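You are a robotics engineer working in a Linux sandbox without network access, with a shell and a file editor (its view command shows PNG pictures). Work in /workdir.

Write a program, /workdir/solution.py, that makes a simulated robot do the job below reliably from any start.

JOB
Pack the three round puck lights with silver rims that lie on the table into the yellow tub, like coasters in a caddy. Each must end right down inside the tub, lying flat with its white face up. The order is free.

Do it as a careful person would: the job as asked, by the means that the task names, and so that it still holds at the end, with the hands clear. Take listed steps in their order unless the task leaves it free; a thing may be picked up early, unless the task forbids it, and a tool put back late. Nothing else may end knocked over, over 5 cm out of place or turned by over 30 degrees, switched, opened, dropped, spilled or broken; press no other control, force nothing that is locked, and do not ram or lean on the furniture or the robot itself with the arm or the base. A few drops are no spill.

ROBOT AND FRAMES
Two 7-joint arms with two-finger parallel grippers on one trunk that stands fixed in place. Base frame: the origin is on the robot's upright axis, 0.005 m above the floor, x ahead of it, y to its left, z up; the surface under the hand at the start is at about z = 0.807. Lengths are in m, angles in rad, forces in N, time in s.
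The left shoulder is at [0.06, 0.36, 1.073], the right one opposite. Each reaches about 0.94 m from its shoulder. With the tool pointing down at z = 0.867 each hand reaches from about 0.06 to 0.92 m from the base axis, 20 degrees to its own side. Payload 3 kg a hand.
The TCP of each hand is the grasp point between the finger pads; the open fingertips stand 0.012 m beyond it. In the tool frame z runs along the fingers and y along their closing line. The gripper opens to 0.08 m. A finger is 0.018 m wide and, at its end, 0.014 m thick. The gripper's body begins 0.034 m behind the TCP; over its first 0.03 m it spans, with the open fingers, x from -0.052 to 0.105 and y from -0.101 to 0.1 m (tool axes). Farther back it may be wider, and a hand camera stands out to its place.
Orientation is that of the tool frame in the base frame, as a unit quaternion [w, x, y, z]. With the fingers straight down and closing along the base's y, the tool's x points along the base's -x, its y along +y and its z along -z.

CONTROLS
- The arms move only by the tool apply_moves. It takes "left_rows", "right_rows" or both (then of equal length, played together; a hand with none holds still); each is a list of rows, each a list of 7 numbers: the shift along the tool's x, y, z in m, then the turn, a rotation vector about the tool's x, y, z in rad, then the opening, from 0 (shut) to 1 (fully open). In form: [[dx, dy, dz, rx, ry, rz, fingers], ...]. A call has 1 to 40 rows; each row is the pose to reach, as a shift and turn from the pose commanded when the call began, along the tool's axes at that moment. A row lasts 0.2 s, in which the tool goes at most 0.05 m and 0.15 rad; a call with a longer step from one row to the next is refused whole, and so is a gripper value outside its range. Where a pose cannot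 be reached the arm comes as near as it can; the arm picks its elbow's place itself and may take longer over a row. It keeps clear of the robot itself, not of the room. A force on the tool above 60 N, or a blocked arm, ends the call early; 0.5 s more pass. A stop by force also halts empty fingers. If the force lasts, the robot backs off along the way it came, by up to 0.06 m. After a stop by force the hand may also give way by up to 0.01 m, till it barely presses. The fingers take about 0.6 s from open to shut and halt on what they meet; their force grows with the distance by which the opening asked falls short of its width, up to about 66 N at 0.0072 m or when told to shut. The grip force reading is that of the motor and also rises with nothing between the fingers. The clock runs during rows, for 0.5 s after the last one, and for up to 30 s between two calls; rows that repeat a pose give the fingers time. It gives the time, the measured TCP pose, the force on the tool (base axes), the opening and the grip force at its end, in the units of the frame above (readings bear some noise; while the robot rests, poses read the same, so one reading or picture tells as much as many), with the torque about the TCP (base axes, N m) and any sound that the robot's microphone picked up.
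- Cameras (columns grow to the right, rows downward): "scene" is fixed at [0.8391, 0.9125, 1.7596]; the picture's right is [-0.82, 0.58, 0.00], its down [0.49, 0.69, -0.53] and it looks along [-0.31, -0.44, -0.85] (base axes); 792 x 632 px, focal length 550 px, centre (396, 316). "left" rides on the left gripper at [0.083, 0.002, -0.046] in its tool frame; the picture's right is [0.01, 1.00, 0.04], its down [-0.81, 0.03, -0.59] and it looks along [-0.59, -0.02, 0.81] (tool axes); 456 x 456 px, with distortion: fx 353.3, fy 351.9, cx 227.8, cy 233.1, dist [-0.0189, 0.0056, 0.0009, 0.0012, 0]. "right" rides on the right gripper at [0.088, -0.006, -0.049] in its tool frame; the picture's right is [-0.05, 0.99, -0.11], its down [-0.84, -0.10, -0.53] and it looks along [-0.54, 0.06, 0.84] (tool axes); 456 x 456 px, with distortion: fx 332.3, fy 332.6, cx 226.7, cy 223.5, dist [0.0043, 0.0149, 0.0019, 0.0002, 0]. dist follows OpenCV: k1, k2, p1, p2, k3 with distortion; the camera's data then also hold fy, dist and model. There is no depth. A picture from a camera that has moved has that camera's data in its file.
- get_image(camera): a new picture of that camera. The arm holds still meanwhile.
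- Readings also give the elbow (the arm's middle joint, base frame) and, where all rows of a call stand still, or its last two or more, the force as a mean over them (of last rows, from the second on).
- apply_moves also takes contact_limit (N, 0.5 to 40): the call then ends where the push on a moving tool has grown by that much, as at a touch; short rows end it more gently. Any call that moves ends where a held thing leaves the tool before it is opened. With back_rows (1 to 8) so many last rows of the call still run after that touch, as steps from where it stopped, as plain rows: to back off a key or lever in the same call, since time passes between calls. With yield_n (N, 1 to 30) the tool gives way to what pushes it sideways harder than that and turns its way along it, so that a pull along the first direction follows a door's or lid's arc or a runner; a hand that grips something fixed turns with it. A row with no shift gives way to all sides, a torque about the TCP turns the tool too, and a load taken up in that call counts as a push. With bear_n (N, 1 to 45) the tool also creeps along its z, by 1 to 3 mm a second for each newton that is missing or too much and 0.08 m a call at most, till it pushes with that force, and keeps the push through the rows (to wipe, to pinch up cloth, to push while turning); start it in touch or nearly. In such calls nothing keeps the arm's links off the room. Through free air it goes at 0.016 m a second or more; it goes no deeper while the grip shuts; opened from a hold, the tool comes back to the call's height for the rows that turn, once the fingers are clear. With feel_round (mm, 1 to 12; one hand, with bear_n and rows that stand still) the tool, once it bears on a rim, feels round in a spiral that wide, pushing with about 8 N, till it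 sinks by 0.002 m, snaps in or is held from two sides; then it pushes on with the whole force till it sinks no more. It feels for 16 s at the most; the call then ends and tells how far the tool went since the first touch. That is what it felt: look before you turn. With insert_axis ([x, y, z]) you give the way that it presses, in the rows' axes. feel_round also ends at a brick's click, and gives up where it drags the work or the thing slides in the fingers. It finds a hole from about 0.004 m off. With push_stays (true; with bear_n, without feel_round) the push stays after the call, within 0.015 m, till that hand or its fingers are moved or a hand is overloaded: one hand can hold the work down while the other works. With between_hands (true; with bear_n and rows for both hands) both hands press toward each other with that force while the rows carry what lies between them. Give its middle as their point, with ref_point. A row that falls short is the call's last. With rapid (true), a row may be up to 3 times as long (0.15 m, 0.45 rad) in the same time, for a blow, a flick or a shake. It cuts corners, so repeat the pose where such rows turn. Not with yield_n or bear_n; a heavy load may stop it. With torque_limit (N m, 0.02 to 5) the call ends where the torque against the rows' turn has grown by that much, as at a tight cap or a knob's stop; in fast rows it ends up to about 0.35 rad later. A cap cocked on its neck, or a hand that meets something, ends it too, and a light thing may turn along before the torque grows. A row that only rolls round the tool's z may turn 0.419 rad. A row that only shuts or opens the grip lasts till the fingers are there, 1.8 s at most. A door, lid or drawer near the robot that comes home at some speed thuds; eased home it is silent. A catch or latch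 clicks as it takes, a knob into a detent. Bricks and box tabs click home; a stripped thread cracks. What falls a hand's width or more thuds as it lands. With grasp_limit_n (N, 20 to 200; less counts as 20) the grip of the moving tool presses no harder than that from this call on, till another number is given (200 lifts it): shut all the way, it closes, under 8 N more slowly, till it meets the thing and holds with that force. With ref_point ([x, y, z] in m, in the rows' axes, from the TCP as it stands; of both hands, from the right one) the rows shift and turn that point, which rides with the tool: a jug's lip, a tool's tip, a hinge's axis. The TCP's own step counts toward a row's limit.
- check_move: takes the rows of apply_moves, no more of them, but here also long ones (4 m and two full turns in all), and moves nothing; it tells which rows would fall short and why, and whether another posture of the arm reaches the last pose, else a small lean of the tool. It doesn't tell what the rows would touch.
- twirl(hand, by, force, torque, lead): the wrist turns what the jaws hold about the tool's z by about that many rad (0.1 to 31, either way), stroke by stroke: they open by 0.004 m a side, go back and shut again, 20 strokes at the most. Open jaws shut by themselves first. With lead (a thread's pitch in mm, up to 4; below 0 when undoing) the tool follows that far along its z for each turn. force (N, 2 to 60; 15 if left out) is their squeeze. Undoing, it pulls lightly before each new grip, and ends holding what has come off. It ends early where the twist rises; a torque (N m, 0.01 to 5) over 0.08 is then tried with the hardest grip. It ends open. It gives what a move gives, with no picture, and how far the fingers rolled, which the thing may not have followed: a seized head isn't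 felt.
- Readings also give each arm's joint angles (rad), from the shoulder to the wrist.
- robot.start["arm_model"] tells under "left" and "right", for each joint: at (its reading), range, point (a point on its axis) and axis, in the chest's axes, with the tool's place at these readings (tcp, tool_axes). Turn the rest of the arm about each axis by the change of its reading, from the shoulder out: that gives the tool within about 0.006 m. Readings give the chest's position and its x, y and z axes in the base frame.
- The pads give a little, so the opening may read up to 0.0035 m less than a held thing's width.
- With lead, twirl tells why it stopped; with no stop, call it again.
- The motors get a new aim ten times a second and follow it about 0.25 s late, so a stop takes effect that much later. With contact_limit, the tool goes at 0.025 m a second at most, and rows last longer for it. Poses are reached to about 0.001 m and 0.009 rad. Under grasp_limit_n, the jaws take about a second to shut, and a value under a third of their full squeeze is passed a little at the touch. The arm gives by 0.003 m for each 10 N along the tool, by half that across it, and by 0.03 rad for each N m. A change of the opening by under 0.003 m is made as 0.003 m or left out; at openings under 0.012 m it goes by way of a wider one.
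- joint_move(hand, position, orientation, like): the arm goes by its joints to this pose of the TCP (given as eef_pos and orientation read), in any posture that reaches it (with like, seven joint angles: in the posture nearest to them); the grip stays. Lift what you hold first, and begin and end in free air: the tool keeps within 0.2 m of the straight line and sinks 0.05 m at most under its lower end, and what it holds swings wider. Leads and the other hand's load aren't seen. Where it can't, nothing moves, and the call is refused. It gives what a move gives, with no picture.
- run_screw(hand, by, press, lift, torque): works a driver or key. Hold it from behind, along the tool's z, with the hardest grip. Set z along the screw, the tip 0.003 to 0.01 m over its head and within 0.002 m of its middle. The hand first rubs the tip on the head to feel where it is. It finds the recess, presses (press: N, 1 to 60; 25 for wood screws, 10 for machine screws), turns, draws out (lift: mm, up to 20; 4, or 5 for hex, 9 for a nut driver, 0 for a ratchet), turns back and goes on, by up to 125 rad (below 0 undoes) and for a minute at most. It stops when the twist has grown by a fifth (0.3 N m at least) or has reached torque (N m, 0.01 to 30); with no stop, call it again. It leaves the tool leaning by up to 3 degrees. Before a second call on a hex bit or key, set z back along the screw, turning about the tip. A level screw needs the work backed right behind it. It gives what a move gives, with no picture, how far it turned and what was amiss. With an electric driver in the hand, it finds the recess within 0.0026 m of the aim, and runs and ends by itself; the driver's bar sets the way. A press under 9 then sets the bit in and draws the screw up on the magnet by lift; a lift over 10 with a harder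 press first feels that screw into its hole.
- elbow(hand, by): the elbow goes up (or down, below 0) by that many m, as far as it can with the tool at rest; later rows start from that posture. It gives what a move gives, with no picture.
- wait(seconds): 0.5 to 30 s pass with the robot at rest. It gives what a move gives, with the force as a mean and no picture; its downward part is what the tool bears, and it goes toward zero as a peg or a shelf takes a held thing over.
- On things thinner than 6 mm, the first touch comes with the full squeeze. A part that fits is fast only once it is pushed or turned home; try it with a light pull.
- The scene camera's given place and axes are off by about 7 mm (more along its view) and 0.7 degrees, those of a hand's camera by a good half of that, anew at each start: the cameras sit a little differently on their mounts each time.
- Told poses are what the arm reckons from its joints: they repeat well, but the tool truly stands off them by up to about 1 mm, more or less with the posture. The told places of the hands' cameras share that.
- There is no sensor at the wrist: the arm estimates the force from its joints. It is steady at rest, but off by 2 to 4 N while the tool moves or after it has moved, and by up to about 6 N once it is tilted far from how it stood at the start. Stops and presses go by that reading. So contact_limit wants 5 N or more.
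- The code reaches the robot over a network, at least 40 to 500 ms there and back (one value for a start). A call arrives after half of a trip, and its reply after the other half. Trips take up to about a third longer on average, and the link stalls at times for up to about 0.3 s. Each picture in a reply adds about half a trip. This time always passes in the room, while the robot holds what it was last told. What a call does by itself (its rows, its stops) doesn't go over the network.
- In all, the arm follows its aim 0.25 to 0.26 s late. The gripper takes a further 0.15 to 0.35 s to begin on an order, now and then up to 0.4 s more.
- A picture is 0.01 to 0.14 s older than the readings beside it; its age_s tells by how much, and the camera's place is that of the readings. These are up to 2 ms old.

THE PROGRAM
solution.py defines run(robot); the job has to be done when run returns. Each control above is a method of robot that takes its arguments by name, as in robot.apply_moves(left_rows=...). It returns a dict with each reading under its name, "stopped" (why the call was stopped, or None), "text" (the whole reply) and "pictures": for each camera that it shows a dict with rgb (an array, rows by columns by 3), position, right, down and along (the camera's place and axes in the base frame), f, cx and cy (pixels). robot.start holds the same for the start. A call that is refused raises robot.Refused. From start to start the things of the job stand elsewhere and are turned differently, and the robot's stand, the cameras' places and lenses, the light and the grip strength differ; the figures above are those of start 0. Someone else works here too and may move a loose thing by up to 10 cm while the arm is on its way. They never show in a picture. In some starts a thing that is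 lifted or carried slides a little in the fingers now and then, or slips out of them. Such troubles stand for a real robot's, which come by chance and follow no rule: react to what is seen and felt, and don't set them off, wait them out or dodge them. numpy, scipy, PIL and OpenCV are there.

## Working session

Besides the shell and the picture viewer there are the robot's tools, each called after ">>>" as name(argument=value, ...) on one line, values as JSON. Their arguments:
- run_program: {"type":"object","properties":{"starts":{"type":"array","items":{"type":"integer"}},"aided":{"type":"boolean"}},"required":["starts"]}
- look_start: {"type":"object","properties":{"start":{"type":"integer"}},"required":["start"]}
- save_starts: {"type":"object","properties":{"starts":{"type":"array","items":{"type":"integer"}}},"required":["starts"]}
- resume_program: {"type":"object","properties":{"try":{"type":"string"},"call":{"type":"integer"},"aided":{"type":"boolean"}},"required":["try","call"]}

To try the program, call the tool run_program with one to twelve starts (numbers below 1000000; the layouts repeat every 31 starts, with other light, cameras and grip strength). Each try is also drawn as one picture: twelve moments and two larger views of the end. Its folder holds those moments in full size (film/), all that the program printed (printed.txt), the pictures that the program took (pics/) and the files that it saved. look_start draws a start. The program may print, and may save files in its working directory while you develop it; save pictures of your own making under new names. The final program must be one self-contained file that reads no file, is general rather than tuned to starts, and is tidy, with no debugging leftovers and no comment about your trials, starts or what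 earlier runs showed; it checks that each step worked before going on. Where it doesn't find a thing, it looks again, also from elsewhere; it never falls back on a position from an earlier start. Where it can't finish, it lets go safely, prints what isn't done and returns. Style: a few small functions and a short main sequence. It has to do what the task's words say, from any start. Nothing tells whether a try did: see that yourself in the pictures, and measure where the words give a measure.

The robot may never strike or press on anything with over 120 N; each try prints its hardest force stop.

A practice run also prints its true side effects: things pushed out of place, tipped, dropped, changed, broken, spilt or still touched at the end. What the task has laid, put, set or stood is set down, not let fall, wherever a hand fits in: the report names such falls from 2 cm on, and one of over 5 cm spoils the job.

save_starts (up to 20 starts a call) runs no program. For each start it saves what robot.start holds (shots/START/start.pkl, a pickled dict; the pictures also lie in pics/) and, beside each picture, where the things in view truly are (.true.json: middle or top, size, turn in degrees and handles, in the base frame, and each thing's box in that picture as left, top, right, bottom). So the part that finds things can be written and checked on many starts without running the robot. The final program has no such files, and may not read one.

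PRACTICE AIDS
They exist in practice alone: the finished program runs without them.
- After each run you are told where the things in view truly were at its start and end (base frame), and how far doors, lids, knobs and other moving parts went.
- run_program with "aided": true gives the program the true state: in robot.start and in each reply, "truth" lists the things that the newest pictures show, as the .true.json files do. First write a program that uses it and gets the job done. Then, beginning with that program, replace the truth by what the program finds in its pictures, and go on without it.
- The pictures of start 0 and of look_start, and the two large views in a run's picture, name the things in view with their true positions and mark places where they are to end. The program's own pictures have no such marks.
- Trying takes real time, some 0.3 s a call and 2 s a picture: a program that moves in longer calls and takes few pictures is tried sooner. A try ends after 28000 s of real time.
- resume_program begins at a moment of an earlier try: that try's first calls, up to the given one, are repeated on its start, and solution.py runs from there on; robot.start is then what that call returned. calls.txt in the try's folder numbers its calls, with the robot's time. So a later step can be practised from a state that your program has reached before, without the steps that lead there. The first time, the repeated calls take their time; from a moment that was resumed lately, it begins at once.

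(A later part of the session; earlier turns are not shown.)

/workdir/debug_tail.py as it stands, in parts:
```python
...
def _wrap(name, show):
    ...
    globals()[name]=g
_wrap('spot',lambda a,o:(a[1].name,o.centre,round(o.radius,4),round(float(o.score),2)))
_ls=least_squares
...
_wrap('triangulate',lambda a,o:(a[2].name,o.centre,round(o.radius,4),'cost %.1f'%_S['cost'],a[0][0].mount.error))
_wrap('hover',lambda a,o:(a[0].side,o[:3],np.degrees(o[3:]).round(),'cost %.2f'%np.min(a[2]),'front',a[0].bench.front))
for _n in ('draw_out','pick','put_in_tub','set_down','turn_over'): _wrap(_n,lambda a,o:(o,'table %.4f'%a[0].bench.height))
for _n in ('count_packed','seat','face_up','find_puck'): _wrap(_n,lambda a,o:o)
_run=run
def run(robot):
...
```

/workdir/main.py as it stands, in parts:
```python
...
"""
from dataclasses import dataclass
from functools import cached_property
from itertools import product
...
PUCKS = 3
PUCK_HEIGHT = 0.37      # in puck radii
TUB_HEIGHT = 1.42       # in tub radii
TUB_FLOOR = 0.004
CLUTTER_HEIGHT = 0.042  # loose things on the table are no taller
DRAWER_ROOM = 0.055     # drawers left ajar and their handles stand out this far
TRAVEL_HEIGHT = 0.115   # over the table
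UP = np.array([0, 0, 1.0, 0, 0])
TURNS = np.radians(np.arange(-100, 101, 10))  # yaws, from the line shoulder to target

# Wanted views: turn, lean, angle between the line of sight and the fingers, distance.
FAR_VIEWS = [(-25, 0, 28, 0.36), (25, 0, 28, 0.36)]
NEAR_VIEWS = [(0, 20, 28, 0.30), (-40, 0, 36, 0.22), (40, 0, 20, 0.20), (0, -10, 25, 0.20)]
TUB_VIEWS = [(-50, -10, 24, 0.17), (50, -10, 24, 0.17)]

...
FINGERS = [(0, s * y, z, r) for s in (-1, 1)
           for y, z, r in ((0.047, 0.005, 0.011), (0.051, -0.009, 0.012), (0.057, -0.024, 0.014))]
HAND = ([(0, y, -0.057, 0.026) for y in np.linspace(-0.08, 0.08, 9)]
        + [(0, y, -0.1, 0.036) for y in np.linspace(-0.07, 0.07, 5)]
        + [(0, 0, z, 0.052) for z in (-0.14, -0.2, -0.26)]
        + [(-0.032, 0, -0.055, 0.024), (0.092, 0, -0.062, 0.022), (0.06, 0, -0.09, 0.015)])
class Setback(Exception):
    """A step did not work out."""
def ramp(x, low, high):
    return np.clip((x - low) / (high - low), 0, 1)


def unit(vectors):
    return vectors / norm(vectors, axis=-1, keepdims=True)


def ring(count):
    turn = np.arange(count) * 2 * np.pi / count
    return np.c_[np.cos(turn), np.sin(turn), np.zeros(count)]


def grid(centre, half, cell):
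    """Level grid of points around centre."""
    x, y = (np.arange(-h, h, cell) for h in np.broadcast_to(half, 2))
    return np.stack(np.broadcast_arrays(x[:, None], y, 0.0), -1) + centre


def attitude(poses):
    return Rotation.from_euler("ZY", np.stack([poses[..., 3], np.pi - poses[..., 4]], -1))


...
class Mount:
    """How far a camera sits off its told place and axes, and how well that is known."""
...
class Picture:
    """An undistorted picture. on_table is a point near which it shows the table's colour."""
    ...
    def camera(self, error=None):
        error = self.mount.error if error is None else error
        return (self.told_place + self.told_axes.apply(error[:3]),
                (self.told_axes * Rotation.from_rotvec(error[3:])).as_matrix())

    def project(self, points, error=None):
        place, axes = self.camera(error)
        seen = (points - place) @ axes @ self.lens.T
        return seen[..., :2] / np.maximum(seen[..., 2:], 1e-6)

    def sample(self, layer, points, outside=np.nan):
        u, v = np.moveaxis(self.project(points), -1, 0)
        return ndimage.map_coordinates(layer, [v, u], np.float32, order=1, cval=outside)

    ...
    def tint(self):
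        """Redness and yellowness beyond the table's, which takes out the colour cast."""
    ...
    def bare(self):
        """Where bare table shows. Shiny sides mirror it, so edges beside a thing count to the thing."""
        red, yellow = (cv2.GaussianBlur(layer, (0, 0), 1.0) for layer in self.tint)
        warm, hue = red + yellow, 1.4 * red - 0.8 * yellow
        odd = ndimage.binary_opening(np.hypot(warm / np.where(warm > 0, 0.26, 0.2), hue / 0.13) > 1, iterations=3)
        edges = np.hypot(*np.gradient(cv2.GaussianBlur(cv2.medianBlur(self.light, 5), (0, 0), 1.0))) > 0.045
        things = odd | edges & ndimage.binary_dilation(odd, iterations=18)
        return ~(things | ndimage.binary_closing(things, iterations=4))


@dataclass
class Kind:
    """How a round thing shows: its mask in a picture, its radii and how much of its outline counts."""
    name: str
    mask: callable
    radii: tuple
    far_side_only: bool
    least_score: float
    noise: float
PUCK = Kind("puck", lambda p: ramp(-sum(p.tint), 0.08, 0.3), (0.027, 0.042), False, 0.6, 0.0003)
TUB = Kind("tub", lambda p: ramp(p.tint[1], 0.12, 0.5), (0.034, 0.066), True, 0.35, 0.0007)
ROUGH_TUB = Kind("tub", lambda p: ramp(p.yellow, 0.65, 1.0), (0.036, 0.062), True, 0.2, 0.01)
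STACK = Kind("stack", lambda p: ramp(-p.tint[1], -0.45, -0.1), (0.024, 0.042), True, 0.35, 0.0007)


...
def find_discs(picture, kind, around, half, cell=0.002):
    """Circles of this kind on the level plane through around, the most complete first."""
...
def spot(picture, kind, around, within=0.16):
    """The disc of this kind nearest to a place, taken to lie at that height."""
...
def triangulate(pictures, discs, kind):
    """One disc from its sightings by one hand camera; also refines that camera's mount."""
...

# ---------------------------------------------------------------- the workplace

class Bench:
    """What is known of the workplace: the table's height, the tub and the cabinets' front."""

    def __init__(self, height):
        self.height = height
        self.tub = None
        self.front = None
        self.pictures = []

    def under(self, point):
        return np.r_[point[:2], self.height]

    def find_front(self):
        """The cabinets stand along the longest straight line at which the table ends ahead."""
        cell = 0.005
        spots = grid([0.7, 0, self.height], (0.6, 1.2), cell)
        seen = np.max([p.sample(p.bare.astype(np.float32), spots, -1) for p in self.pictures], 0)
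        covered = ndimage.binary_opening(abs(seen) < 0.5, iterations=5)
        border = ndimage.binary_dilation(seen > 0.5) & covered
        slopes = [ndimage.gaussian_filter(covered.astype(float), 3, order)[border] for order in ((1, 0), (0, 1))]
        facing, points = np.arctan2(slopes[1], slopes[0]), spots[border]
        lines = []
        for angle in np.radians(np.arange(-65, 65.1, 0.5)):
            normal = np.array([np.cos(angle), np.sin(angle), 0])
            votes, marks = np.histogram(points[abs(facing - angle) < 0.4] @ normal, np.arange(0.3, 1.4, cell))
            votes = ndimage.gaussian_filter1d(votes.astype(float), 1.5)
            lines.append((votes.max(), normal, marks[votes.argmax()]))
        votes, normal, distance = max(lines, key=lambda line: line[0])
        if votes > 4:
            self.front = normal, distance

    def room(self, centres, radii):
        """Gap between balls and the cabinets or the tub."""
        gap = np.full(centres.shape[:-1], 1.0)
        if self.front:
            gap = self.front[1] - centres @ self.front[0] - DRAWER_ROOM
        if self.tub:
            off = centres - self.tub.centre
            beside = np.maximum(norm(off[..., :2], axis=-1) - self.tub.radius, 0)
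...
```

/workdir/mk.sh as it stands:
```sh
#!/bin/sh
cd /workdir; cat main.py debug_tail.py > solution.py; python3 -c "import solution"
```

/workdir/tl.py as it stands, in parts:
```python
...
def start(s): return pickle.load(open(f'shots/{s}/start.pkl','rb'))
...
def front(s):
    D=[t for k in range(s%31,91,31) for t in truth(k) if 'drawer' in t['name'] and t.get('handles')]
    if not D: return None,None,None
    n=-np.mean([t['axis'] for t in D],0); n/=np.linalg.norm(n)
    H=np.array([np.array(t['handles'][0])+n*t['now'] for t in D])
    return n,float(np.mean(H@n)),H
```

```bash
cd /workdir && cp main.py main_v1.py && python3 - <<'E'
s=open('main.py').read()
head=s[:s.index('# ---------------------------------------------------------------- the workplace')]
head=head.replace("from dataclasses import dataclass\n","from contextlib import suppress\nfrom dataclasses import dataclass, replace\n")
head=head.replace("DRAWER_ROOM = 0.055     # drawers left ajar and their handles stand out this far\n","")
head=head.replace("""TURNS = np.radians(np.arange(-100, 101, 10))  # yaws, from the line shoulder to target
""","""TURNS = np.radians(np.arange(-100, 101, 10))     # yaws, from the line shoulder to target
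FACINGS = np.radians(np.arange(-65, 65.1, 0.5))  # ways in which the cabinets may lie
""")
head=head.replace('''def attitude(poses):''','''def risk(gap, wanted, least, weight):
    """Cost of a gap: none while it is as wide as wanted, endless below the least."""
    return np.where(gap > least, weight * ramp(gap, wanted, least), np.inf)


def attitude(poses):''')
head=head.replace('''        return ~(things | ndimage.binary_closing(things, iterations=4))
''','''        return ~(things | ndimage.binary_closing(things, iterations=4))

    def line_votes(self):
        """For each of FACINGS, how much long straight edge runs level and square to it."""
        grey = np.clip((self.light - 2) * 70, 0, 255).astype(np.uint8)
        ends = cv2.createLineSegmentDetector().detect(grey)[0].reshape(-1, 2, 2)
        rays = np.insert(ends, 2, 1, axis=2) @ np.linalg.inv(self.lens).T @ self.camera()[1].T
        x, y, _ = np.cross(rays[:, 0], rays[:, 1]).T
        lengths = np.maximum(norm(ends[:, 0] - ends[:, 1], axis=1) - 30, 0)
        return np.exp(-(np.sin(FACINGS[:, None] - np.arctan2(y, x)) / 0.04) ** 2) @ lengths
''')
head=head.replace('''STACK = Kind("stack", lambda p: ramp(-p.tint[1], -0.45, -0.1), (0.024, 0.042), True, 0.35, 0.0007)
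''','''MOUTH = Kind("tub's mouth", lambda p: -1.5 * p.light, (0.034, 0.062), False, 0.3, 0.001)
STACK = Kind("packed puck", lambda p: 1.5 * p.light, (0.024, 0.044), False, 0.6, 0.0007)
''')
body='''# ---------------------------------------------------------------- the workplace

class Bench:
    """What is known of the workplace: the table's height, the tub and the cabinets' front."""

    def __init__(self, height):
        self.height = height
        self.tub = None
        self.ahead, self.front = np.array([1.0, 0, 0]), 2.0

    def under(self, point):
        return np.r_[point[:2], self.height]

    def find_cabinets(self, pictures):
        """Their front runs with the drawers' and the table's edges, where the bare table ends."""
        facing = FACINGS[sum(picture.line_votes() for picture in pictures).argmax()]
        self.ahead = np.array([np.cos(facing), np.sin(facing), 0])
        spots = grid([0.7, 0, self.height], (0.6, 1.2), 0.005)
        seen = np.max([p.sample(p.bare.astype(np.float32), spots, -1) for p in pictures], 0)
        table = ndimage.binary_opening(seen > 0.5, iterations=5)
        covered = ndimage.binary_opening(abs(seen) < 0.5, iterations=8)
        onward = np.dstack(np.gradient(ndimage.gaussian_filter(covered.astype(float), 3))) + 1e-9
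        border = covered & ndimage.binary_dilation(table, iterations=2) & (unit(onward) @ self.ahead[:2] > 0.9)
        depths = spots[border] @ self.ahead
        if len(depths) > 20:
            close = abs(depths - depths[:, None]) < 0.05
            self.front = np.percentile(depths[close[close.sum(1).argmax()]], 35)

    def risk(self, centres, radii):
        """Cost of balls by their nearness to the tub and to the cabinets, whose drawers may be ajar."""
        cost = risk(self.front - centres @ self.ahead - radii, 0.075, 0.01, 8)
        if self.tub:
            off = centres - self.tub.centre
            beside = np.maximum(norm(off[..., :2], axis=-1) - self.tub.radius, 0)
            cost += risk(np.hypot(beside, np.maximum(off[..., 2], 0)) - radii, 0.02, 0.003, 3)
        return cost


class Clutter:
    """The low things around a puck: space counts as free where some picture shows table through it."""

    def __init__(self, bench, pictures, puck):
        self.top = bench.height + CLUTTER_HEIGHT
        self.views = []
        rim = puck.centre + ring(32) * (puck.radius + 0.004)
        body = np.r_[rim, rim - [0, 0, PUCK_HEIGHT * puck.radius]]
        for picture in pictures:
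            bare = picture.bare.astype(np.uint8)
            cv2.fillConvexPoly(bare, cv2.convexHull(picture.project(body).round().astype(np.int32)), 1)
            self.views.append((picture, ndimage.distance_transform_edt(np.pad(bare, 1))[1:-1, 1:-1]))

    def risk(self, centres, radii):
        gaps = [picture.sample(pixels, centres, 0) * norm(centres - picture.told_place, axis=-1) / picture.lens[0, 0]
                for picture, pixels in self.views]
        return np.where(centres[..., 2] - radii > self.top, 0, risk(np.max(gaps, 0) - radii, 0.01, -0.002, 2.5))


# ---------------------------------------------------------------- moving

class Arm:
    def __init__(self, robot, side, bench):
        self.robot, self.side, self.bench = robot, side, bench
        self.reply, self.fingers, self.mount = robot.start, 1.0, Mount()
        model = robot.start["arm_model"][side]
        joints = np.array(model["point"])
        self.shoulder = joints[0] + robot.start["chest position"]
        self.span = norm(joints[3] - joints[0]) + norm(joints[4] - joints[3])
        tool = (joints[4] - model["tcp"]) @ np.transpose(model["tool_axes"])
        self.wrist_aside, self.wrist_back = norm(tool[:2]), -tool[2]
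        self.eye = self.axes.inv().apply(robot.start["pictures"][side]["position"] - self.pose[:3])
        self.home = np.r_[self.shoulder[:2] * [1, 1.1] + [0.3, 0], bench.height + 0.3, 0, 0]

    @property
    def axes(self):
        return Rotation.from_quat(np.roll(self.reply[self.side + "_orientation"], -1))

    @property
    def pose(self):
        x, y, z = self.axes.as_matrix().T
        return np.r_[self.reply[self.side + "_eef_pos"], np.arctan2(-y[0], y[1]), np.arctan2(-x[2], -z[2])]

    def holds(self, puck):
        return self.fingers == 0 and abs(self.reply[self.side + "_opening"] - 2 * puck.radius) < 0.012

    def heading(self, point):
        return np.arctan2(point[1] - self.shoulder[1], point[0] - self.shoulder[0])

    def wrist(self, poses):
        along = attitude(poses).apply([0, 0, 1])
        inward = self.shoulder - poses[:, :3]
        inward = unit(inward - along * np.sum(inward * along, 1, keepdims=True))
        return poses[:, :3] - self.wrist_back * along + self.wrist_aside * inward

    def strain(self, poses):
        """Cost of poses by how nearly they stretch, fold or wind up the arm."""
        distance = norm(self.wrist(poses) - self.shoulder, axis=1)
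        slack = np.minimum(self.span - 0.005 - distance, distance - 0.215)
        return risk(slack, 0.03, 0, 2) + risk(np.pi - abs(poses[:, 3]), 0.3, 0.15, 1)

    def risk(self, poses, obstacles, balls=HAND + FINGERS):
        """Cost of poses by how near they bring hand and forearm to the obstacles."""
        balls = np.array(balls)
        hand = poses[:, None, :3] + np.einsum("pij,bj->pbi", attitude(poses).as_matrix(), balls[:, :3])
        wrist = self.wrist(poses)[:, None]
        forearm = wrist + unit(self.shoulder + [0, 0, 0.2] - wrist) * np.array([[0], [0.07], [0.14], [0.21]])
        return obstacles.risk(np.hstack([hand, forearm]), np.r_[balls[:, 3], [0.06] * 4]).max(1)

    def rows(self, poses):
        back = self.axes.inv()
        rows = np.c_[back.apply(poses[:, :3] - self.pose[:3]), (back * attitude(poses)).as_rotvec()]
        return {self.side + "_rows": [[*row, self.fingers] for row in rows.tolist()]}

    def reaches(self, poses):
        return "fall short" not in self.robot.check_move(**self.rows(poses))["text"]

    def follow(self, poses, step=0.035, **options):
        """Go through the poses; tells whether the robot stopped on the way."""
        poses = np.vstack([self.pose, poses])
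        steps = np.diff(poses, axis=0)
        time = np.r_[0, np.cumsum(np.maximum(norm(steps[:, :3], axis=1) / step, norm(steps[:, 3:], axis=1) / 0.13))]
        ticks = np.linspace(0, time[-1], int(time[-1]) + 2)[1:]
        poses = np.transpose([np.interp(ticks, time, column) for column in poses.T])
        for part in np.array_split(poses, len(poses) // 23 + 1):
            try:
                self.reply = self.robot.apply_moves(**self.rows(part), **options)
            except self.robot.Refused as refusal:
                raise Setback(refusal) from refusal
            if self.reply["stopped"]:
                return True
        return False

    def move(self, poses, **options):
        if self.follow(poses, **options):
            raise Setback(self.reply["stopped"])
        miss = self.pose - np.atleast_2d(poses)[-1]
        if norm(miss[:3]) > 0.008 or norm(np.sin(miss[3:])) > 0.05:
            raise Setback(f"the {self.side} hand fell short")

    def creep(self, poses):
        """Move slowly, and give up on meeting anything."""
        self.move(poses, step=0.01, contact_limit=10)

    def touch_down(self, pose, play=0.006):
        """Lower the hand to a light touch, which has to come about at the pose."""
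        touched = self.follow(pose + np.outer([play, -play - 0.003], UP), step=0.004, contact_limit=6)
        if not touched or self.pose[2] > pose[2] + play:
            raise Setback("the touch did not come at the expected height")

    def grip(self, fingers):
        self.fingers = fingers
        self.reply = self.robot.apply_moves(**self.rows(np.tile(self.pose, (2, 1))))

    def look(self, at):
        reply = self.robot.get_image(camera=self.side)
        return Picture(reply["pictures"][self.side], self.mount, self.bench.under(at))

    def route(self, goal):
        """A way to the goal that bows away from the cabinets as far as the turning hand needs."""
        share = np.linspace(0, 1, 17)[:, None]
        line = self.pose + (goal - self.pose) * np.c_[share, share, share, ramp(share, 0.15, 0.85).repeat(2, 1)]
        ways = []
        for bow in (0, 0.04, 0.08, 0.14):
            out = (line[:, :3] - bow * np.sin(np.pi * share) * self.bench.ahead - self.shoulder)[:, :2]
            far = norm(out, axis=1, keepdims=True)
            way = np.c_[self.shoulder[:2] + out / far * np.maximum(far, min(0.32, far[0, 0], far[-1, 0])), line[:, 2:]]
            ways.append((self.risk(way, self.bench).clip(0, 20).sum() + 10 * bow, way[1:]))
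        return min(ways, key=lambda way: way[0])[1]

    def above(self, pose):
        """The pose raised to travel height and drawn back from the cabinets."""
        raised = np.r_[pose[:2], max(pose[2], self.bench.height + TRAVEL_HEIGHT), pose[3:]]
        options = raised - np.outer(np.arange(0, 0.09, 0.01), np.r_[self.bench.ahead, 0, 0])
        return options[self.risk(options, self.bench).argmin()]

    def go_above_best(self, poses, costs, by=0.0):
        """Travel to above the cheapest pose that is in reach; gives that pose."""
        for pose in poses[np.argsort(costs)[:min(25, np.isfinite(costs).sum())]]:
            way = self.route(self.above(pose + by * UP))
            if self.reaches(np.vstack([way, pose])):
                self.move(way)
                return pose
        raise Setback(f"the {self.side} hand finds no clear pose")

    def rise(self):
        goal = self.above(self.pose)
        if goal[2] > self.pose[2] + 0.005:
            self.move([self.pose + 0.35 * (goal - self.pose) * UP, goal], step=0.025)

    def park(self):
        if norm(self.pose - self.home) > 0.03:
            with suppress(Setback):
                self.rise()
            with suppress(Setback):
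                self.move(self.route(self.home))


def use(arms, *places):
    """The arm that best reaches all the places; the other one makes way."""
    arm, other = sorted(arms, key=lambda a: max(norm(place - a.shoulder) for place in places))
    other.park()
    return arm


# ---------------------------------------------------------------- finding

def view(arm, target, turn, lean, sight, distance):
    """A picture of the target from the clear pose nearest to the wanted view."""
    options = np.array(list(product(TURNS, np.radians([-10, 0, 10, 20, 30]), distance + np.arange(5) * 0.04)))
    poses = np.c_[np.zeros((len(options), 3)), arm.heading(target) + options[:, 0], options[:, 1]]
    line = np.array([-np.sin(np.radians(sight)), 0, np.cos(np.radians(sight))])
    poses[:, :3] = target - attitude(poses).apply(arm.eye + options[:, 2:] * line)
    costs = abs(options - [np.radians(turn), np.radians(lean), distance]) @ [1.5, 1.5, 5]
    costs += arm.strain(poses) + 3 * arm.risk(poses, arm.bench)
    arm.go_above_best(poses, np.where(poses[:, 2] > arm.bench.height + TRAVEL_HEIGHT, costs, np.inf))
    return arm.look(target)


def survey(arm, kind, guess, views):
    """Locate a disc from several sides; gives it and the pictures."""
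    pictures, discs = [], []
    for wanted in views:
        pictures.append(view(arm, guess, *wanted))
        discs.append(spot(pictures[-1], kind, guess))
        guess = discs[-1].centre
    return triangulate(pictures, discs, kind), pictures


def sightings(arms, kind, height):
    """Places where such a disc may be: by the scene camera, then by hand cameras all along the table."""
    bench = arms[0].bench
    middle = bench.under(bench.tub.centre if bench.tub else [0.6, 0])
    lift = np.array([0, 0, height])
    for arm in arms:
        arm.park()
    picture = Picture(arms[0].robot.get_image(camera="scene")["pictures"]["scene"], Mount(), middle)
    discs = find_discs(picture, kind, bench.under([0.6, 0]) + lift, (0.5, 1.15), 0.003)
    yield from (disc.centre for disc in discs[:6] if disc.score > 0.6 * kind.least_score)
    middle += bench.ahead * (min(bench.front, 0.95) - 0.25 - middle @ bench.ahead)
    for aside in (0, 0.3, 0.6, -0.3, -0.6):
        place = middle + aside * np.cross([0, 0, 1], bench.ahead)
        with suppress(Setback):
            discs = find_discs(view(use(arms, place), place, *WIDE_VIEW), kind, place + lift, 0.4, 0.003)
            yield from (disc.centre for disc in discs if disc.score > 0.8 * kind.least_score)


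def find_tub(arms, bench):
    """Locate the tub, and with it the table's height and the cabinets."""
    for guess in sightings(arms, ROUGH_TUB, 0.07):
        seen = [Picture(a.robot.start["pictures"][a.side], a.mount, bench.under(guess)) for a in arms]
        bench.find_cabinets(seen)
        with suppress(Setback):
            arm = use(arms, guess)
            for views in (FAR_VIEWS, NEAR_VIEWS):
                tub, pictures = survey(arm, TUB, guess, views)
                guess, bench.height = tub.centre, tub.centre[2] - TUB_HEIGHT * tub.radius
                seen += pictures
                bench.find_cabinets(seen)
            return tub
    raise Setback("the tub is not found")


def find_puck(arms, bench):
    """A puck outside the tub that a hand can get at: that arm, the puck and what lies around it."""
    for guess in sightings(arms, PUCK, 0.012):
        if norm((guess - bench.tub.centre)[:2]) > 1.3 * bench.tub.radius:
            with suppress(Setback):
                arm = use(arms, guess, bench.tub.centre)
                puck, pictures = survey(arm, PUCK, guess, NEAR_VIEWS)
                clutter = Clutter(bench, pictures, puck)
                return arm, puck, choose_hold(arm, puck, clutter)
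    raise Setback("no further puck is found within reach")


def count_packed(arm, puck):
    """How many pucks lie in the tub, by the height of the top one."""
    tub, pictures = survey(arm, TUB, arm.bench.tub.centre, TUB_VIEWS)
    arm.bench.tub.centre[:2] = tub.centre[:2]
    middle = tub.centre - [0, 0, 0.6 * TUB_HEIGHT * tub.radius]
    top = triangulate(pictures, [spot(p, STACK, middle, within=0.025) for p in pictures], STACK)
    depth = arm.bench.tub.centre[2] - arm.bench.height - TUB_FLOOR
    return (depth - tub.centre[2] + top.centre[2]) / (PUCK_HEIGHT * puck.radius)


# ---------------------------------------------------------------- handling

def tip_depth(lean):
    """How far the fingertips reach below the TCP."""
    return 0.0125 * np.cos(lean) + 0.009 * abs(np.sin(lean))


def poses_at(arm, point, leans):
    """Poses with the fingertips at the point, and their costs: upright and unturned ones are cheapest."""
    turn, lean = np.array(list(product(TURNS, np.radians(leans)))).T
    poses = np.c_[point + np.outer(tip_depth(lean), [0, 0, 1]), arm.heading(point) + turn, lean]
    return poses, arm.strain(poses) + 2 * abs(lean) + 0.3 * abs(turn)


@dataclass
class Hold:
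    """Poses in which to take hold of a puck; with a shift, it is to be drawn that way, not gripped."""
    poses: np.ndarray
    costs: np.ndarray
    shift: np.ndarray = None


def grips(arm, centre, clutter):
    poses, costs = poses_at(arm, arm.bench.under(centre), (0, 10, 18, 24, 30))
    costs += arm.risk(poses, arm.bench) + np.maximum(arm.risk(poses, clutter), arm.risk(poses + 0.012 * UP, clutter))
    return Hold(poses, costs)


def choose_hold(arm, puck, clutter):
    """Grip the puck where it lies, unless there is much more room a little way off."""
    grip = grips(arm, puck.centre, clutter)
    plans = [(grip.costs.min() - 8, grip)]
    middle = puck.centre - [0, 0, PUCK_HEIGHT * puck.radius / 2]
    for way, length in product(ring(16), (0.02, 0.035, 0.05)) if plans[0][0] > 0 else ():
        lead = middle + puck.radius * ring(24)[ring(24) @ way > 0.1]
        bumps = clutter.risk(lead + way * np.linspace(0.006, length, 5)[:, None, None], 0.002).max()
        poses, costs = poses_at(arm, puck.centre + 0.55 * puck.radius * way, (0, 15, 25, 32, 38))
        shift = np.r_[way * length, 0, 0]
        for things in (arm.bench, clutter):
            costs += np.maximum(arm.risk(poses, things, HAND), arm.risk(poses + shift, things, HAND))
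        then = min(grips(arm, puck.centre + shift[:3], clutter).costs.min(), 20)
        plans.append((0.3 * costs.min() + bumps + then, Hold(poses, costs, shift)))
    cost, hold = min(plans, key=lambda plan: plan[0])
    if cost == np.inf:
        raise Setback("a puck lies where the hand cannot get at it")
    return hold


def draw_out(arm, puck, hold):
    """Draw the puck over the table with shut fingertips."""
    pose = arm.go_above_best(hold.poses, hold.costs)
    spot(arm.look(puck.centre), PUCK, puck.centre, within=0.008)
    arm.grip(0.0)
    arm.creep(pose + 0.02 * UP)
    arm.touch_down(pose)
    arm.follow(arm.pose - 0.0015 * UP + np.outer([0, 1], hold.shift), step=0.004)
    arm.rise()


def pick(arm, puck, hold):
    """Grip the puck across its rim with the fingertips just off the table; gives that pose."""
    pose = arm.go_above_best(hold.poses, hold.costs)
    spot(arm.look(puck.centre), PUCK, puck.centre, within=0.008)
    arm.creep(pose + 0.035 * UP)
    pose[:2] = spot(arm.look(puck.centre), PUCK, puck.centre, within=0.008).centre[:2]
    arm.creep(pose + 0.02 * UP)
    arm.touch_down(pose)
    table = arm.pose[2] - tip_depth(pose[4])
    arm.move(arm.pose + 0.001 * UP)
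    arm.grip(0.0)
    if not arm.holds(puck):
        raise Setback("the fingers missed the puck")
    arm.bench.height = table
    arm.look(puck.centre)
    return arm.pose


def put_in_tub(arm, puck):
    """Carry the puck level to the tub, lower it till the fingers meet the rim, and let go."""
    tub = arm.bench.tub
    arm.rise()
    poses, costs = poses_at(arm, tub.centre, [np.degrees(arm.pose[4])])
    pose = arm.go_above_best(poses, costs + arm.risk(poses + 0.06 * UP, arm.bench), by=0.06)
    tub.centre = spot(arm.look(tub.centre), TUB, tub.centre, within=0.02).centre
    pose[:2] = tub.centre[:2]
    arm.creep(pose + 0.015 * UP)
    spot(arm.look(tub.centre), replace(MOUTH, radii=(tub.radius - 0.005, tub.radius)), tub.centre, within=0.007)
    arm.touch_down(pose, play=0.012)
    arm.move(arm.pose + 0.001 * UP)
    arm.grip(1.0)
    arm.rise()


def set_down(arm, pose):
    arm.rise()
    arm.move(arm.route(arm.above(pose)))
    arm.creep(pose + 0.035 * UP)
    arm.touch_down(pose, play=0.025)


def pack(arm, puck, hold):
    pose = pick(arm, puck, hold)
    try:
        put_in_tub(arm, puck)
    except Setback:
        if arm.holds(puck):
            set_down(arm, pose)
            arm.bench.tub = None
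        raise


def run(robot):
    bench = Bench((robot.start["left_eef_pos"][2] + robot.start["right_eef_pos"][2]) / 2 - 0.3)
    arms = [Arm(robot, side, bench) for side in ("left", "right")]
    packed = 0
    for _ in range(9):
        try:
            bench.tub = bench.tub or find_tub(arms, bench)
            arm, puck, hold = find_puck(arms, bench)
            if hold.shift is None:
                pack(arm, puck, hold)
                packed += 1
                count_packed(arm, puck)
            else:
                draw_out(arm, puck, hold)
        except Setback as setback:
            print("Setback:", setback)
        for arm in arms:
            if arm.fingers < 1:
                arm.grip(1.0)
            arm.park()
        if packed == PUCKS:
            return
    print(f"Not done: {packed} of {PUCKS} puck lights lie in the tub.")
'''
head=head.replace("FAR_VIEWS = ","WIDE_VIEW = (0, 0, 30, 0.45)\nFAR_VIEWS = ")
head=head.replace("TUB_VIEWS = [(-50, -10, 24, 0.17), (50, -10, 24, 0.17)]","TUB_VIEWS = [(-70, -10, 26, 0.15), (0, -10, 20, 0.15), (70, -10, 26, 0.15)]")
open('main.py','w').write(head+body)
d=open('debug_tail.py').read()
d=d[:d.index("_wrap('hover'")]+'''_wrap('choose_hold',lambda a,o:(a[0].side,np.degrees(o.poses[o.costs.argmin(),3:]).round(),'cost %.2f'%o.costs.min(),o.shift,'front %.1f %.3f gap %.3f'%(np.degrees(np.arcsin(a[0].bench.ahead[1])),a[0].bench.front,a[0].bench.front-a[1].centre@a[0].bench.ahead)))
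for _n in ('draw_out','pick','put_in_tub','set_down','turn_over'): _wrap(_n,lambda a,o:(o,'table %.4f'%a[0].bench.height))
for _n in ('count_packed','seat','face_up','find_tub','slide'): _wrap(_n,lambda a,o:o)
'''+d[d.index("_run=run"):]
d=d.replace("round(o.radius,4)","round(float(o.radius),4)")
open('debug_tail.py','w').write(d)
E
./mk.sh
cat > brief.sh <<'E'
#!/bin/sh
for d in runs/$1_start*; do echo "== $d"; grep -E '^  !|Setback|CRASH|Error|choose_hold|count_packed|Not done|draw_out|set_down|turn_over' $d/printed.txt | sed 's/ | .*//; s/array//g; s/np.float64//g' | cut -c1-170; done
E
chmod +x brief.sh
```

```text
(no output)
```

>>> run_program(starts=[2,0,26,19,23,4], aided=true)

```text
start 2: the program ran to its end; ended at 287 s after 204 calls; force stops 0; side effects: none; picture: runs/009_start2/film.png
truly, at the start (base frame, m): puck light middle [0.419, 0.11, 0.936], turned 126.0 degrees; spare pot top [0.378, 0.423, 0.933], turned 42.0 degrees; puck light middle [0.431, 0.592, 0.936], turned 78.0 degrees; puck light middle [0.463, 0.843, 0.936], turned -59.0 degrees; yellow tub middle [0.378, 0.423, 0.965], turned 42.0 degrees; foam packing block middle [0.605, -0.058, 0.95]; cabinet knob middle [0.535, 0.598, 0.942], turned -122.0 degrees; cabinet knob middle [0.576, 0.502, 0.942], turned -46.0 degrees; label printer power button middle [0.797, -0.065, 1.017], slid to -0.0 (shut 0.0, open 0.002); cabinet knob middle [0.635, 0.513, 0.942], turned -66.0 degrees; switches drawer middle [0.851, 0.215, 1.126], slid to 0.0283 (shut 0.0, open 0.151); cabinet knob middle [0.608, 0.745, 0.942], turned -127.0 degrees; cabinet knob middle [0.649, 0.683, 0.942], turned -105.0 degrees; bar pull middle [0.662, 0.251, 0.946], turned -99.0 degrees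; bar pull middle [0.551, 0.286, 0.934], turned -72.0 degrees; label printer middle [0.89, -0.029, 0.997], turned -91.0 degrees
truly, at the end (base frame, m): puck light middle [0.381, 0.426, 0.966], turned 173.0 degrees; spare pot top [0.379, 0.424, 0.933], turned 42.0 degrees; puck light middle [0.385, 0.422, 0.953], turned 57.0 degrees; puck light middle [0.377, 0.424, 0.94], turned -92.0 degrees; yellow tub middle [0.379, 0.424, 0.965], turned 42.0 degrees; bar pull middle [0.551, 0.286, 0.934], turned -72.0 degrees; cabinet knob middle [0.576, 0.502, 0.942], turned -46.0 degrees; cabinet knob middle [0.535, 0.598, 0.942], turned -122.0 degrees; cabinet knob middle [0.635, 0.513, 0.942], turned -66.0 degrees
truly, parts that move: label printer power button slides from 0 (shut) to 2 (open) mm: -0 at the start, -0 to -0 on the way, -0 at the end; switches drawer slides from 0 (shut) to 151 (open) mm: 28.3 at the start, 28.3 to 28.3 on the way, 28.3 at the end; blue parts cabinet ninth drawer slides from 0 (shut) to 151 (open) mm: 0 at the start, 0 to 0 on the way, 0 at the end; long pulls drawer slides from 0 (shut) to 151 (open) mm: 28.4 at the start, 28.4 to 28.4 on the way, 28.4 at the end; sixteenth concealed hinge arm turns from 0 (shut) to 95 (open) degrees: -0 at the start, -0 to -0 on the way, -0 at the end; twelfth concealed hinge arm turns from 0 (shut) to 95 (open) degrees: -0 at the start, -0 to -0 on the way, -0 at the end; eighth concealed hinge arm turns from 0 (shut) to 95 (open) degrees: -0 at the start, -0 to -0 on the way, -0 at the end; fifteenth concealed hinge arm turns from 0 (shut) to 95 (open) degrees: -0 at the start, -0 to -0 on the way, -0 at the end

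start 0: the program ran to its end; ended at 214 s after 175 calls; force stops 0; side effects: none; picture: runs/009_start0/film.png
truly, at the start (base frame, m): puck light middle [0.666, 0.175, 0.813], turned 43.0 degrees; spare pot top [0.392, 0.326, 0.811], turned 3.0 degrees; puck light middle [0.496, 0.743, 0.813], turned -57.0 degrees; puck light middle [0.613, 0.918, 0.813], turned -5.0 degrees; yellow tub middle [0.392, 0.326, 0.841], turned 3.0 degrees; foam packing block middle [0.585, 0.052, 0.825]; bar pull middle [0.717, 0.491, 1.039], turned -84.0 degrees; label printer power button middle [0.753, 0.063, 0.884], slid to -0.0 (shut 0.0, open 0.002); cabinet knob middle [0.607, 0.54, 0.819], turned -110.0 degrees; long pulls drawer middle [0.756, 0.495, 1.052], slid to 0.0253 (shut 0.0, open 0.132); bar pull middle [0.629, 0.334, 0.823], turned -85.0 degrees; corner blocks drawer middle [0.755, 0.494, 0.979], slid to 0.0258 (shut 0.0, open 0.132); cabinet knob middle [0.592, 0.633, 0.819], turned -31.0 degrees; bar pull middle [0.684, 0.339, 0.811], turned -86.0 degrees; switches drawer middle [0.773, 0.312, 0.979], slid to 0.0259 (shut 0.0, open 0.132); cabinet knob middle [0.668, 0.572, 0.819], turned -83.0 degrees
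truly, at the end (base frame, m): puck light middle [0.396, 0.324, 0.843], turned 24.0 degrees; spare pot top [0.393, 0.326, 0.811], turned 3.0 degrees; puck light middle [0.396, 0.331, 0.83], turned -139.0 degrees; yellow tub middle [0.393, 0.326, 0.841], turned 3.0 degrees; bar pull middle [0.717, 0.491, 1.039], turned -84.0 degrees; bar pull middle [0.629, 0.334, 0.823], turned -85.0 degrees; long pulls drawer middle [0.756, 0.495, 1.052], slid to 0.0253 (shut 0.0, open 0.132); cabinet knob middle [0.607, 0.54, 0.819], turned -110.0 degrees; corner blocks drawer middle [0.755, 0.494, 0.979], slid to 0.0258 (shut 0.0, open 0.132); switches drawer middle [0.773, 0.312, 0.979], slid to 0.0259 (shut 0.0, open 0.132); cabinet knob middle [0.592, 0.633, 0.819], turned -31.0 degrees
truly, parts that move: label printer power button slides from 0 (shut) to 2 (open) mm: -0 at the start, -0 to -0 on the way, -0 at the end; long pulls drawer slides from 0 (shut) to 132 (open) mm: 25.3 at the start, 25.3 to 25.3 on the way, 25.3 at the end; corner blocks drawer slides from 0 (shut) to 132 (open) mm: 25.8 at the start, 25.8 to 25.8 on the way, 25.8 at the end; switches drawer slides from 0 (shut) to 132 (open) mm: 25.9 at the start, 25.9 to 25.9 on the way, 25.9 at the end; puck lights drawer slides from 0 (shut) to 132 (open) mm: 0 at the start, 0 to 0 on the way, 0 at the end; blue parts cabinet twelfth drawer slides from 0 (shut) to 132 (open) mm: 25.6 at the start, 25.6 to 25.6 on the way, 25.6 at the end; blue parts cabinet ninth drawer slides from 0 (shut) to 132 (open) mm: 0 at the start, 0 to 0 on the way, 0 at the end; twelfth concealed hinge arm turns from 0 (shut) to 95 (open) degrees: -0 at the start, -0 to -0 on the way, -0 at the end

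start 26: the program ran to its end; ended at 371 s after 269 calls; force stops 0; side effects: none; picture: runs/009_start26/film.png
truly, at the start (base frame, m): puck light middle [0.301, -0.17, 0.919], turned 29.0 degrees; spare pot top [0.564, 0.174, 0.916], turned 176.0 degrees; puck light middle [0.941, 0.08, 0.919], turned 78.0 degrees; puck light middle [0.684, 0.317, 0.919], turned -44.0 degrees; spare light switch middle [0.774, -0.305, 1.101], turned -130.0 degrees; puck lights drawer middle [0.802, -0.33, 1.187], slid to 0.0 (shut 0.0, open 0.149); switches drawer middle [0.802, -0.33, 1.106], slid to -0.0 (shut 0.0, open 0.149); blue parts cabinet ninth drawer middle [0.78, -0.312, 1.024], slid to 0.0286 (shut 0.0, open 0.149); bar pull middle [0.704, -0.127, 0.918], turned -157.0 degrees; bar pull middle [0.614, -0.105, 0.918], turned -153.0 degrees; blue parts cabinet twelfth drawer middle [0.78, -0.311, 0.942], slid to 0.0297 (shut 0.0, open 0.149); bar pull middle [0.919, -0.158, 1.173], turned -128.0 degrees; long pulls drawer middle [0.914, -0.156, 1.187], slid to 0.0257 (shut 0.0, open 0.149); yellow tub middle [0.564, 0.174, 0.946], turned 176.0 degrees; corner blocks drawer middle [0.934, -0.172, 1.106], slid to 0.0 (shut 0.0, open 0.149); long driver bit middle [0.898, -0.143, 1.007], turned -130.0 degrees
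truly, at the end (base frame, m): puck light middle [0.566, 0.172, 0.935], turned 75.0 degrees; spare pot top [0.564, 0.174, 0.916], turned 177.0 degrees; puck light middle [0.92, 0.087, 0.919], turned 78.0 degrees; foam packing block middle [0.424, -0.367, 0.933]; label printer power button middle [0.566, -0.492, 0.998], slid to -0.0 (shut 0.0, open 0.002); label printer middle [0.658, -0.522, 0.98], turned -130.0 degrees; yellow tub middle [0.564, 0.174, 0.946], turned 177.0 degrees; spare light switch middle [0.774, -0.305, 1.101], turned -130.0 degrees; puck lights drawer middle [0.802, -0.33, 1.187], slid to 0.0 (shut 0.0, open 0.149)
truly, parts that move: puck lights drawer slides from 0 (shut) to 149 (open) mm: 0 at the start, 0 to 0 on the way, 0 at the end; switches drawer slides from 0 (shut) to 149 (open) mm: -0 at the start, -0 to -0 on the way, -0 at the end; blue parts cabinet ninth drawer slides from 0 (shut) to 149 (open) mm: 28.6 at the start, 28.6 to 28.6 on the way, 28.6 at the end; blue parts cabinet twelfth drawer slides from 0 (shut) to 149 (open) mm: 29.7 at the start, 29.7 to 29.7 on the way, 29.7 at the end; long pulls drawer slides from 0 (shut) to 149 (open) mm: 25.7 at the start, 25.7 to 25.7 on the way, 25.7 at the end; corner blocks drawer slides from 0 (shut) to 149 (open) mm: 0 at the start, 0 to 0 on the way, 0 at the end; driver bits drawer slides from 0 (shut) to 149 (open) mm: 27.9 at the start, 27.9 to 27.9 on the way, 27.9 at the end; sixteenth concealed hinge arm turns from 0 (shut) to 95 (open) degrees: -0 at the start, -0 to -0 on the way, -0 at the end

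start 19: the program ran to its end; ended at 190 s after 151 calls; force stops 0; side effects: none; picture: runs/009_start19/film.png
truly, at the start (base frame, m): puck light middle [0.349, 0.016, 0.956], turned 101.0 degrees; spare pot top [0.41, 0.409, 0.954], turned 14.0 degrees; puck light middle [0.279, 0.66, 0.956], turned -111.0 degrees; puck light middle [0.492, 0.863, 0.956], turned -114.0 degrees; foam packing block middle [0.553, -0.013, 0.971]; label printer power button middle [0.75, -0.015, 1.039], slid to -0.0 (shut 0.0, open 0.002); bar pull middle [0.55, 0.212, 0.969], turned -102.0 degrees; bar pull middle [0.439, 0.225, 0.969], turned -98.0 degrees; yellow tub middle [0.41, 0.409, 0.987], turned 14.0 degrees; puck lights drawer middle [0.797, 0.273, 1.236], slid to 0.0291 (shut 0.0, open 0.155); cabinet knob middle [0.448, 0.641, 0.964], turned -33.0 degrees; label printer middle [0.843, 0.024, 1.019], turned -89.0 degrees; switches drawer middle [0.826, 0.273, 1.151], slid to 0.0 (shut 0.0, open 0.155); cabinet knob middle [0.525, 0.548, 0.964], turned -81.0 degrees; cabinet knob middle [0.566, 0.532, 0.964], turned -71.0 degrees; blue parts cabinet ninth drawer middle [0.826, 0.273, 1.066], slid to 0.0 (shut 0.0, open 0.155)
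truly, at the end (base frame, m): puck light middle [0.408, 0.426, 0.974], turned 160.0 degrees; spare pot top [0.409, 0.42, 0.954], turned 14.0 degrees; puck light middle [0.408, 0.412, 0.988], turned -154.0 degrees; yellow tub middle [0.409, 0.42, 0.987], turned 14.0 degrees; bar pull middle [0.439, 0.225, 0.969], turned -98.0 degrees; cabinet knob middle [0.525, 0.548, 0.964], turned -81.0 degrees; cabinet knob middle [0.566, 0.532, 0.964], turned -71.0 degrees; cabinet knob middle [0.448, 0.641, 0.964], turned -33.0 degrees; bar pull middle [0.55, 0.212, 0.969], turned -102.0 degrees; cabinet knob middle [0.548, 0.65, 0.964], turned -95.0 degrees; cabinet knob middle [0.492, 0.705, 0.964], turned -47.0 degrees
truly, parts that move: label printer power button slides from 0 (shut) to 2 (open) mm: -0 at the start, -0 to -0 on the way, -0 at the end; puck lights drawer slides from 0 (shut) to 155 (open) mm: 29.1 at the start, 29.1 to 29.1 on the way, 29.1 at the end; switches drawer slides from 0 (shut) to 155 (open) mm: 0 at the start, 0 to 0 on the way, 0 at the end; blue parts cabinet ninth drawer slides from 0 (shut) to 155 (open) mm: 0 at the start, 0 to 0 on the way, 0 at the end; long pulls drawer slides from 0 (shut) to 155 (open) mm: 0 at the start, 0 to 0 on the way, 0 at the end; driver bits drawer slides from 0 (shut) to 155 (open) mm: 0 at the start, 0 to 0 on the way, 0 at the end; twelfth concealed hinge arm turns from 0 (shut) to 95 (open) degrees: -0 at the start, -0 to -0 on the way, -0 at the end; sixteenth concealed hinge arm turns from 0 (shut) to 95 (open) degrees: -0 at the start, -0 to -0 on the way, -0 at the end

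start 23: the program ran to its end; ended at 380 s after 332 calls; force stops 0; side effects: none; picture: runs/009_start23/film.png
truly, at the start (base frame, m): puck light middle [0.424, -0.071, 0.945], turned 84.0 degrees; spare pot top [0.263, 0.183, 0.942], turned 109.0 degrees; puck light middle [0.394, 0.299, 0.945], turned 32.0 degrees; puck light middle [0.613, 0.662, 0.945], turned 27.0 degrees; puck lights drawer middle [0.776, 0.106, 1.222], slid to 0.0279 (shut 0.0, open 0.153); cabinet knob middle [0.531, 0.511, 0.953], turned -104.0 degrees; cabinet knob middle [0.563, 0.361, 0.953], turned -96.0 degrees; bar pull middle [0.546, 0.088, 0.943], turned -32.0 degrees; cabinet knob middle [0.58, 0.488, 0.953], turned -109.0 degrees; switches drawer middle [0.803, 0.108, 1.138], slid to 0.0 (shut 0.0, open 0.153); cabinet knob middle [0.603, 0.433, 0.953], turned -55.0 degrees; bar pull middle [0.763, 0.318, 1.207], turned -84.0 degrees; long pulls drawer middle [0.758, 0.317, 1.222], slid to 0.0279 (shut 0.0, open 0.153); yellow tub middle [0.263, 0.183, 0.973], turned 109.0 degrees; bar pull middle [0.665, 0.139, 0.943], turned -87.0 degrees; cabinet knob middle [0.587, 0.59, 0.953], turned -47.0 degrees
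truly, at the end (base frame, m): puck light middle [0.355, 0.053, 0.945], turned 86.0 degrees; puck light middle [0.26, 0.185, 0.948], turned 2.0 degrees; puck light middle [0.28, 0.174, 0.99], turned -120.0 degrees; cabinet knob middle [0.563, 0.361, 0.953], turned -96.0 degrees; cabinet knob middle [0.531, 0.511, 0.953], turned -104.0 degrees; yellow tub middle [0.262, 0.184, 0.973], turned 109.0 degrees; cabinet knob middle [0.58, 0.488, 0.953], turned -109.0 degrees; cabinet knob middle [0.603, 0.433, 0.953], turned -55.0 degrees; bar pull middle [0.763, 0.318, 1.207], turned -84.0 degrees; long pulls drawer middle [0.758, 0.317, 1.222], slid to 0.0279 (shut 0.0, open 0.153); foam packing block middle [0.552, -0.193, 0.96]; short pulls drawer middle [0.768, 0.531, 1.222], slid to 0.0 (shut 0.0, open 0.153); cabinet knob middle [0.587, 0.59, 0.953], turned -47.0 degrees; hinge plates drawer middle [0.768, 0.531, 1.138], slid to 0.0 (shut 0.0, open 0.153)
truly, parts that move: puck lights drawer slides from 0 (shut) to 153 (open) mm: 27.9 at the start, 27.9 to 27.9 on the way, 27.9 at the end; switches drawer slides from 0 (shut) to 153 (open) mm: 0 at the start, 0 to 0 on the way, 0 at the end; long pulls drawer slides from 0 (shut) to 153 (open) mm: 27.9 at the start, 27.9 to 27.9 on the way, 27.9 at the end; blue parts cabinet ninth drawer slides from 0 (shut) to 153 (open) mm: 0 at the start, 0 to 0 on the way, 0 at the end; short pulls drawer slides from 0 (shut) to 153 (open) mm: 0 at the start, 0 to 0 on the way, 0 at the end; hinge plates drawer slides from 0 (shut) to 153 (open) mm: 0 at the start, 0 to 0 on the way, 0 at the end; corner blocks drawer slides from 0 (shut) to 153 (open) mm: 0 at the start, 0 to 0 on the way, 0 at the end; driver bits drawer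 slides from 0 (shut) to 153 (open) mm: 0 at the start, 0 to 0 on the way, 0 at the end

start 4: the program ran to its end; ended at 197 s after 151 calls; force stops 0; side effects: none; picture: runs/009_start4/film.png
truly, at the start (base frame, m): puck light middle [0.581, -0.868, 0.829], turned 146.0 degrees; spare pot top [0.464, -0.607, 0.826], turned -152.0 degrees; puck light middle [0.446, -0.475, 0.829], turned 95.0 degrees; puck light middle [0.664, -0.185, 0.829], turned -68.0 degrees; concealed hinge middle [0.51, -0.066, 0.829], turned -97.0 degrees; sixteenth concealed hinge arm middle [0.504, -0.118, 0.831], turned to -0.0 degrees (shut 0.0, open 95.0); fifteenth concealed hinge arm middle [0.515, -0.01, 0.831], turned to -0.0 degrees (shut 0.0, open 95.0); concealed hinge middle [0.512, 0.041, 0.829], turned -86.0 degrees; concealed hinge middle [0.581, -0.067, 0.829], turned -92.0 degrees; twelfth concealed hinge arm middle [0.579, -0.119, 0.831], turned to -0.0 degrees (shut 0.0, open 95.0); yellow tub middle [0.464, -0.607, 0.858], turned -152.0 degrees; eleventh concealed hinge arm middle [0.585, -0.011, 0.831], turned to -0.0 degrees (shut 0.0, open 95.0); fourteenth concealed hinge arm middle [0.509, 0.098, 0.831], turned to -0.0 degrees (shut 0.0, open 95.0); concealed hinge middle [0.582, 0.041, 0.829], turned -86.0 degrees; cabinet knob middle [0.521, -0.53, 0.834], turned -136.0 degrees; tenth concealed hinge arm middle [0.578, 0.097, 0.831], turned to -0.0 degrees (shut 0.0, open 95.0)
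truly, at the end (base frame, m): puck light middle [0.459, -0.614, 0.859], turned 100.0 degrees; puck light middle [0.463, -0.604, 0.846], turned -133.0 degrees; cabinet knob middle [0.529, -0.434, 0.834], turned -125.0 degrees; cabinet knob middle [0.521, -0.53, 0.834], turned -136.0 degrees; cabinet knob middle [0.572, -0.413, 0.834], turned -106.0 degrees; yellow tub middle [0.46, -0.609, 0.858], turned -154.0 degrees; thirteenth concealed hinge arm middle [0.511, 0.206, 0.831], turned to -0.0 degrees (shut 0.0, open 95.0); concealed hinge middle [0.585, 0.256, 0.829], turned -90.0 degrees; cabinet knob middle [0.622, -0.327, 0.834], turned -138.0 degrees; cabinet knob middle [0.626, -0.464, 0.834], turned -117.0 degrees; concealed hinge middle [0.513, 0.149, 0.829], turned -94.0 degrees; ninth concealed hinge arm middle [0.584, 0.205, 0.831], turned to -0.0 degrees (shut 0.0, open 95.0); sixteenth concealed hinge arm middle [0.504, -0.118, 0.831], turned to -0.0 degrees (shut 0.0, open 95.0); concealed hinge middle [0.655, 0.255, 0.829], turned -95.0 degrees; fourteenth concealed hinge arm middle [0.509, 0.098, 0.831], turned to -0.0 degrees (shut 0.0, open 95.0); concealed hinge middle [0.583, 0.148, 0.829], turned -96.0 degrees
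truly, parts that move: sixteenth concealed hinge arm turns from 0 (shut) to 95 (open) degrees: -0 at the start, -0 to -0 on the way, -0 at the end; fifteenth concealed hinge arm turns from 0 (shut) to 95 (open) degrees: -0 at the start, -0 to -0 on the way, -0 at the end; twelfth concealed hinge arm turns from 0 (shut) to 95 (open) degrees: -0 at the start, -0 to -0 on the way, -0 at the end; eleventh concealed hinge arm turns from 0 (shut) to 95 (open) degrees: -0 at the start, -0 to -0 on the way, -0 at the end; fourteenth concealed hinge arm turns from 0 (shut) to 95 (open) degrees: -0 at the start, -0 to -0 on the way, -0 at the end; tenth concealed hinge arm turns from 0 (shut) to 95 (open) degrees: -0 at the start, -0 to -0 on the way, -0 at the end; thirteenth concealed hinge arm turns from 0 (shut) to 95 (open) degrees: -0 at the start, -0 to -0 on the way, -0 at the end; ninth concealed hinge arm turns from 0 (shut) to 95 (open) degrees: -0 at the start, -0 to -0 on the way, -0 at the end
```

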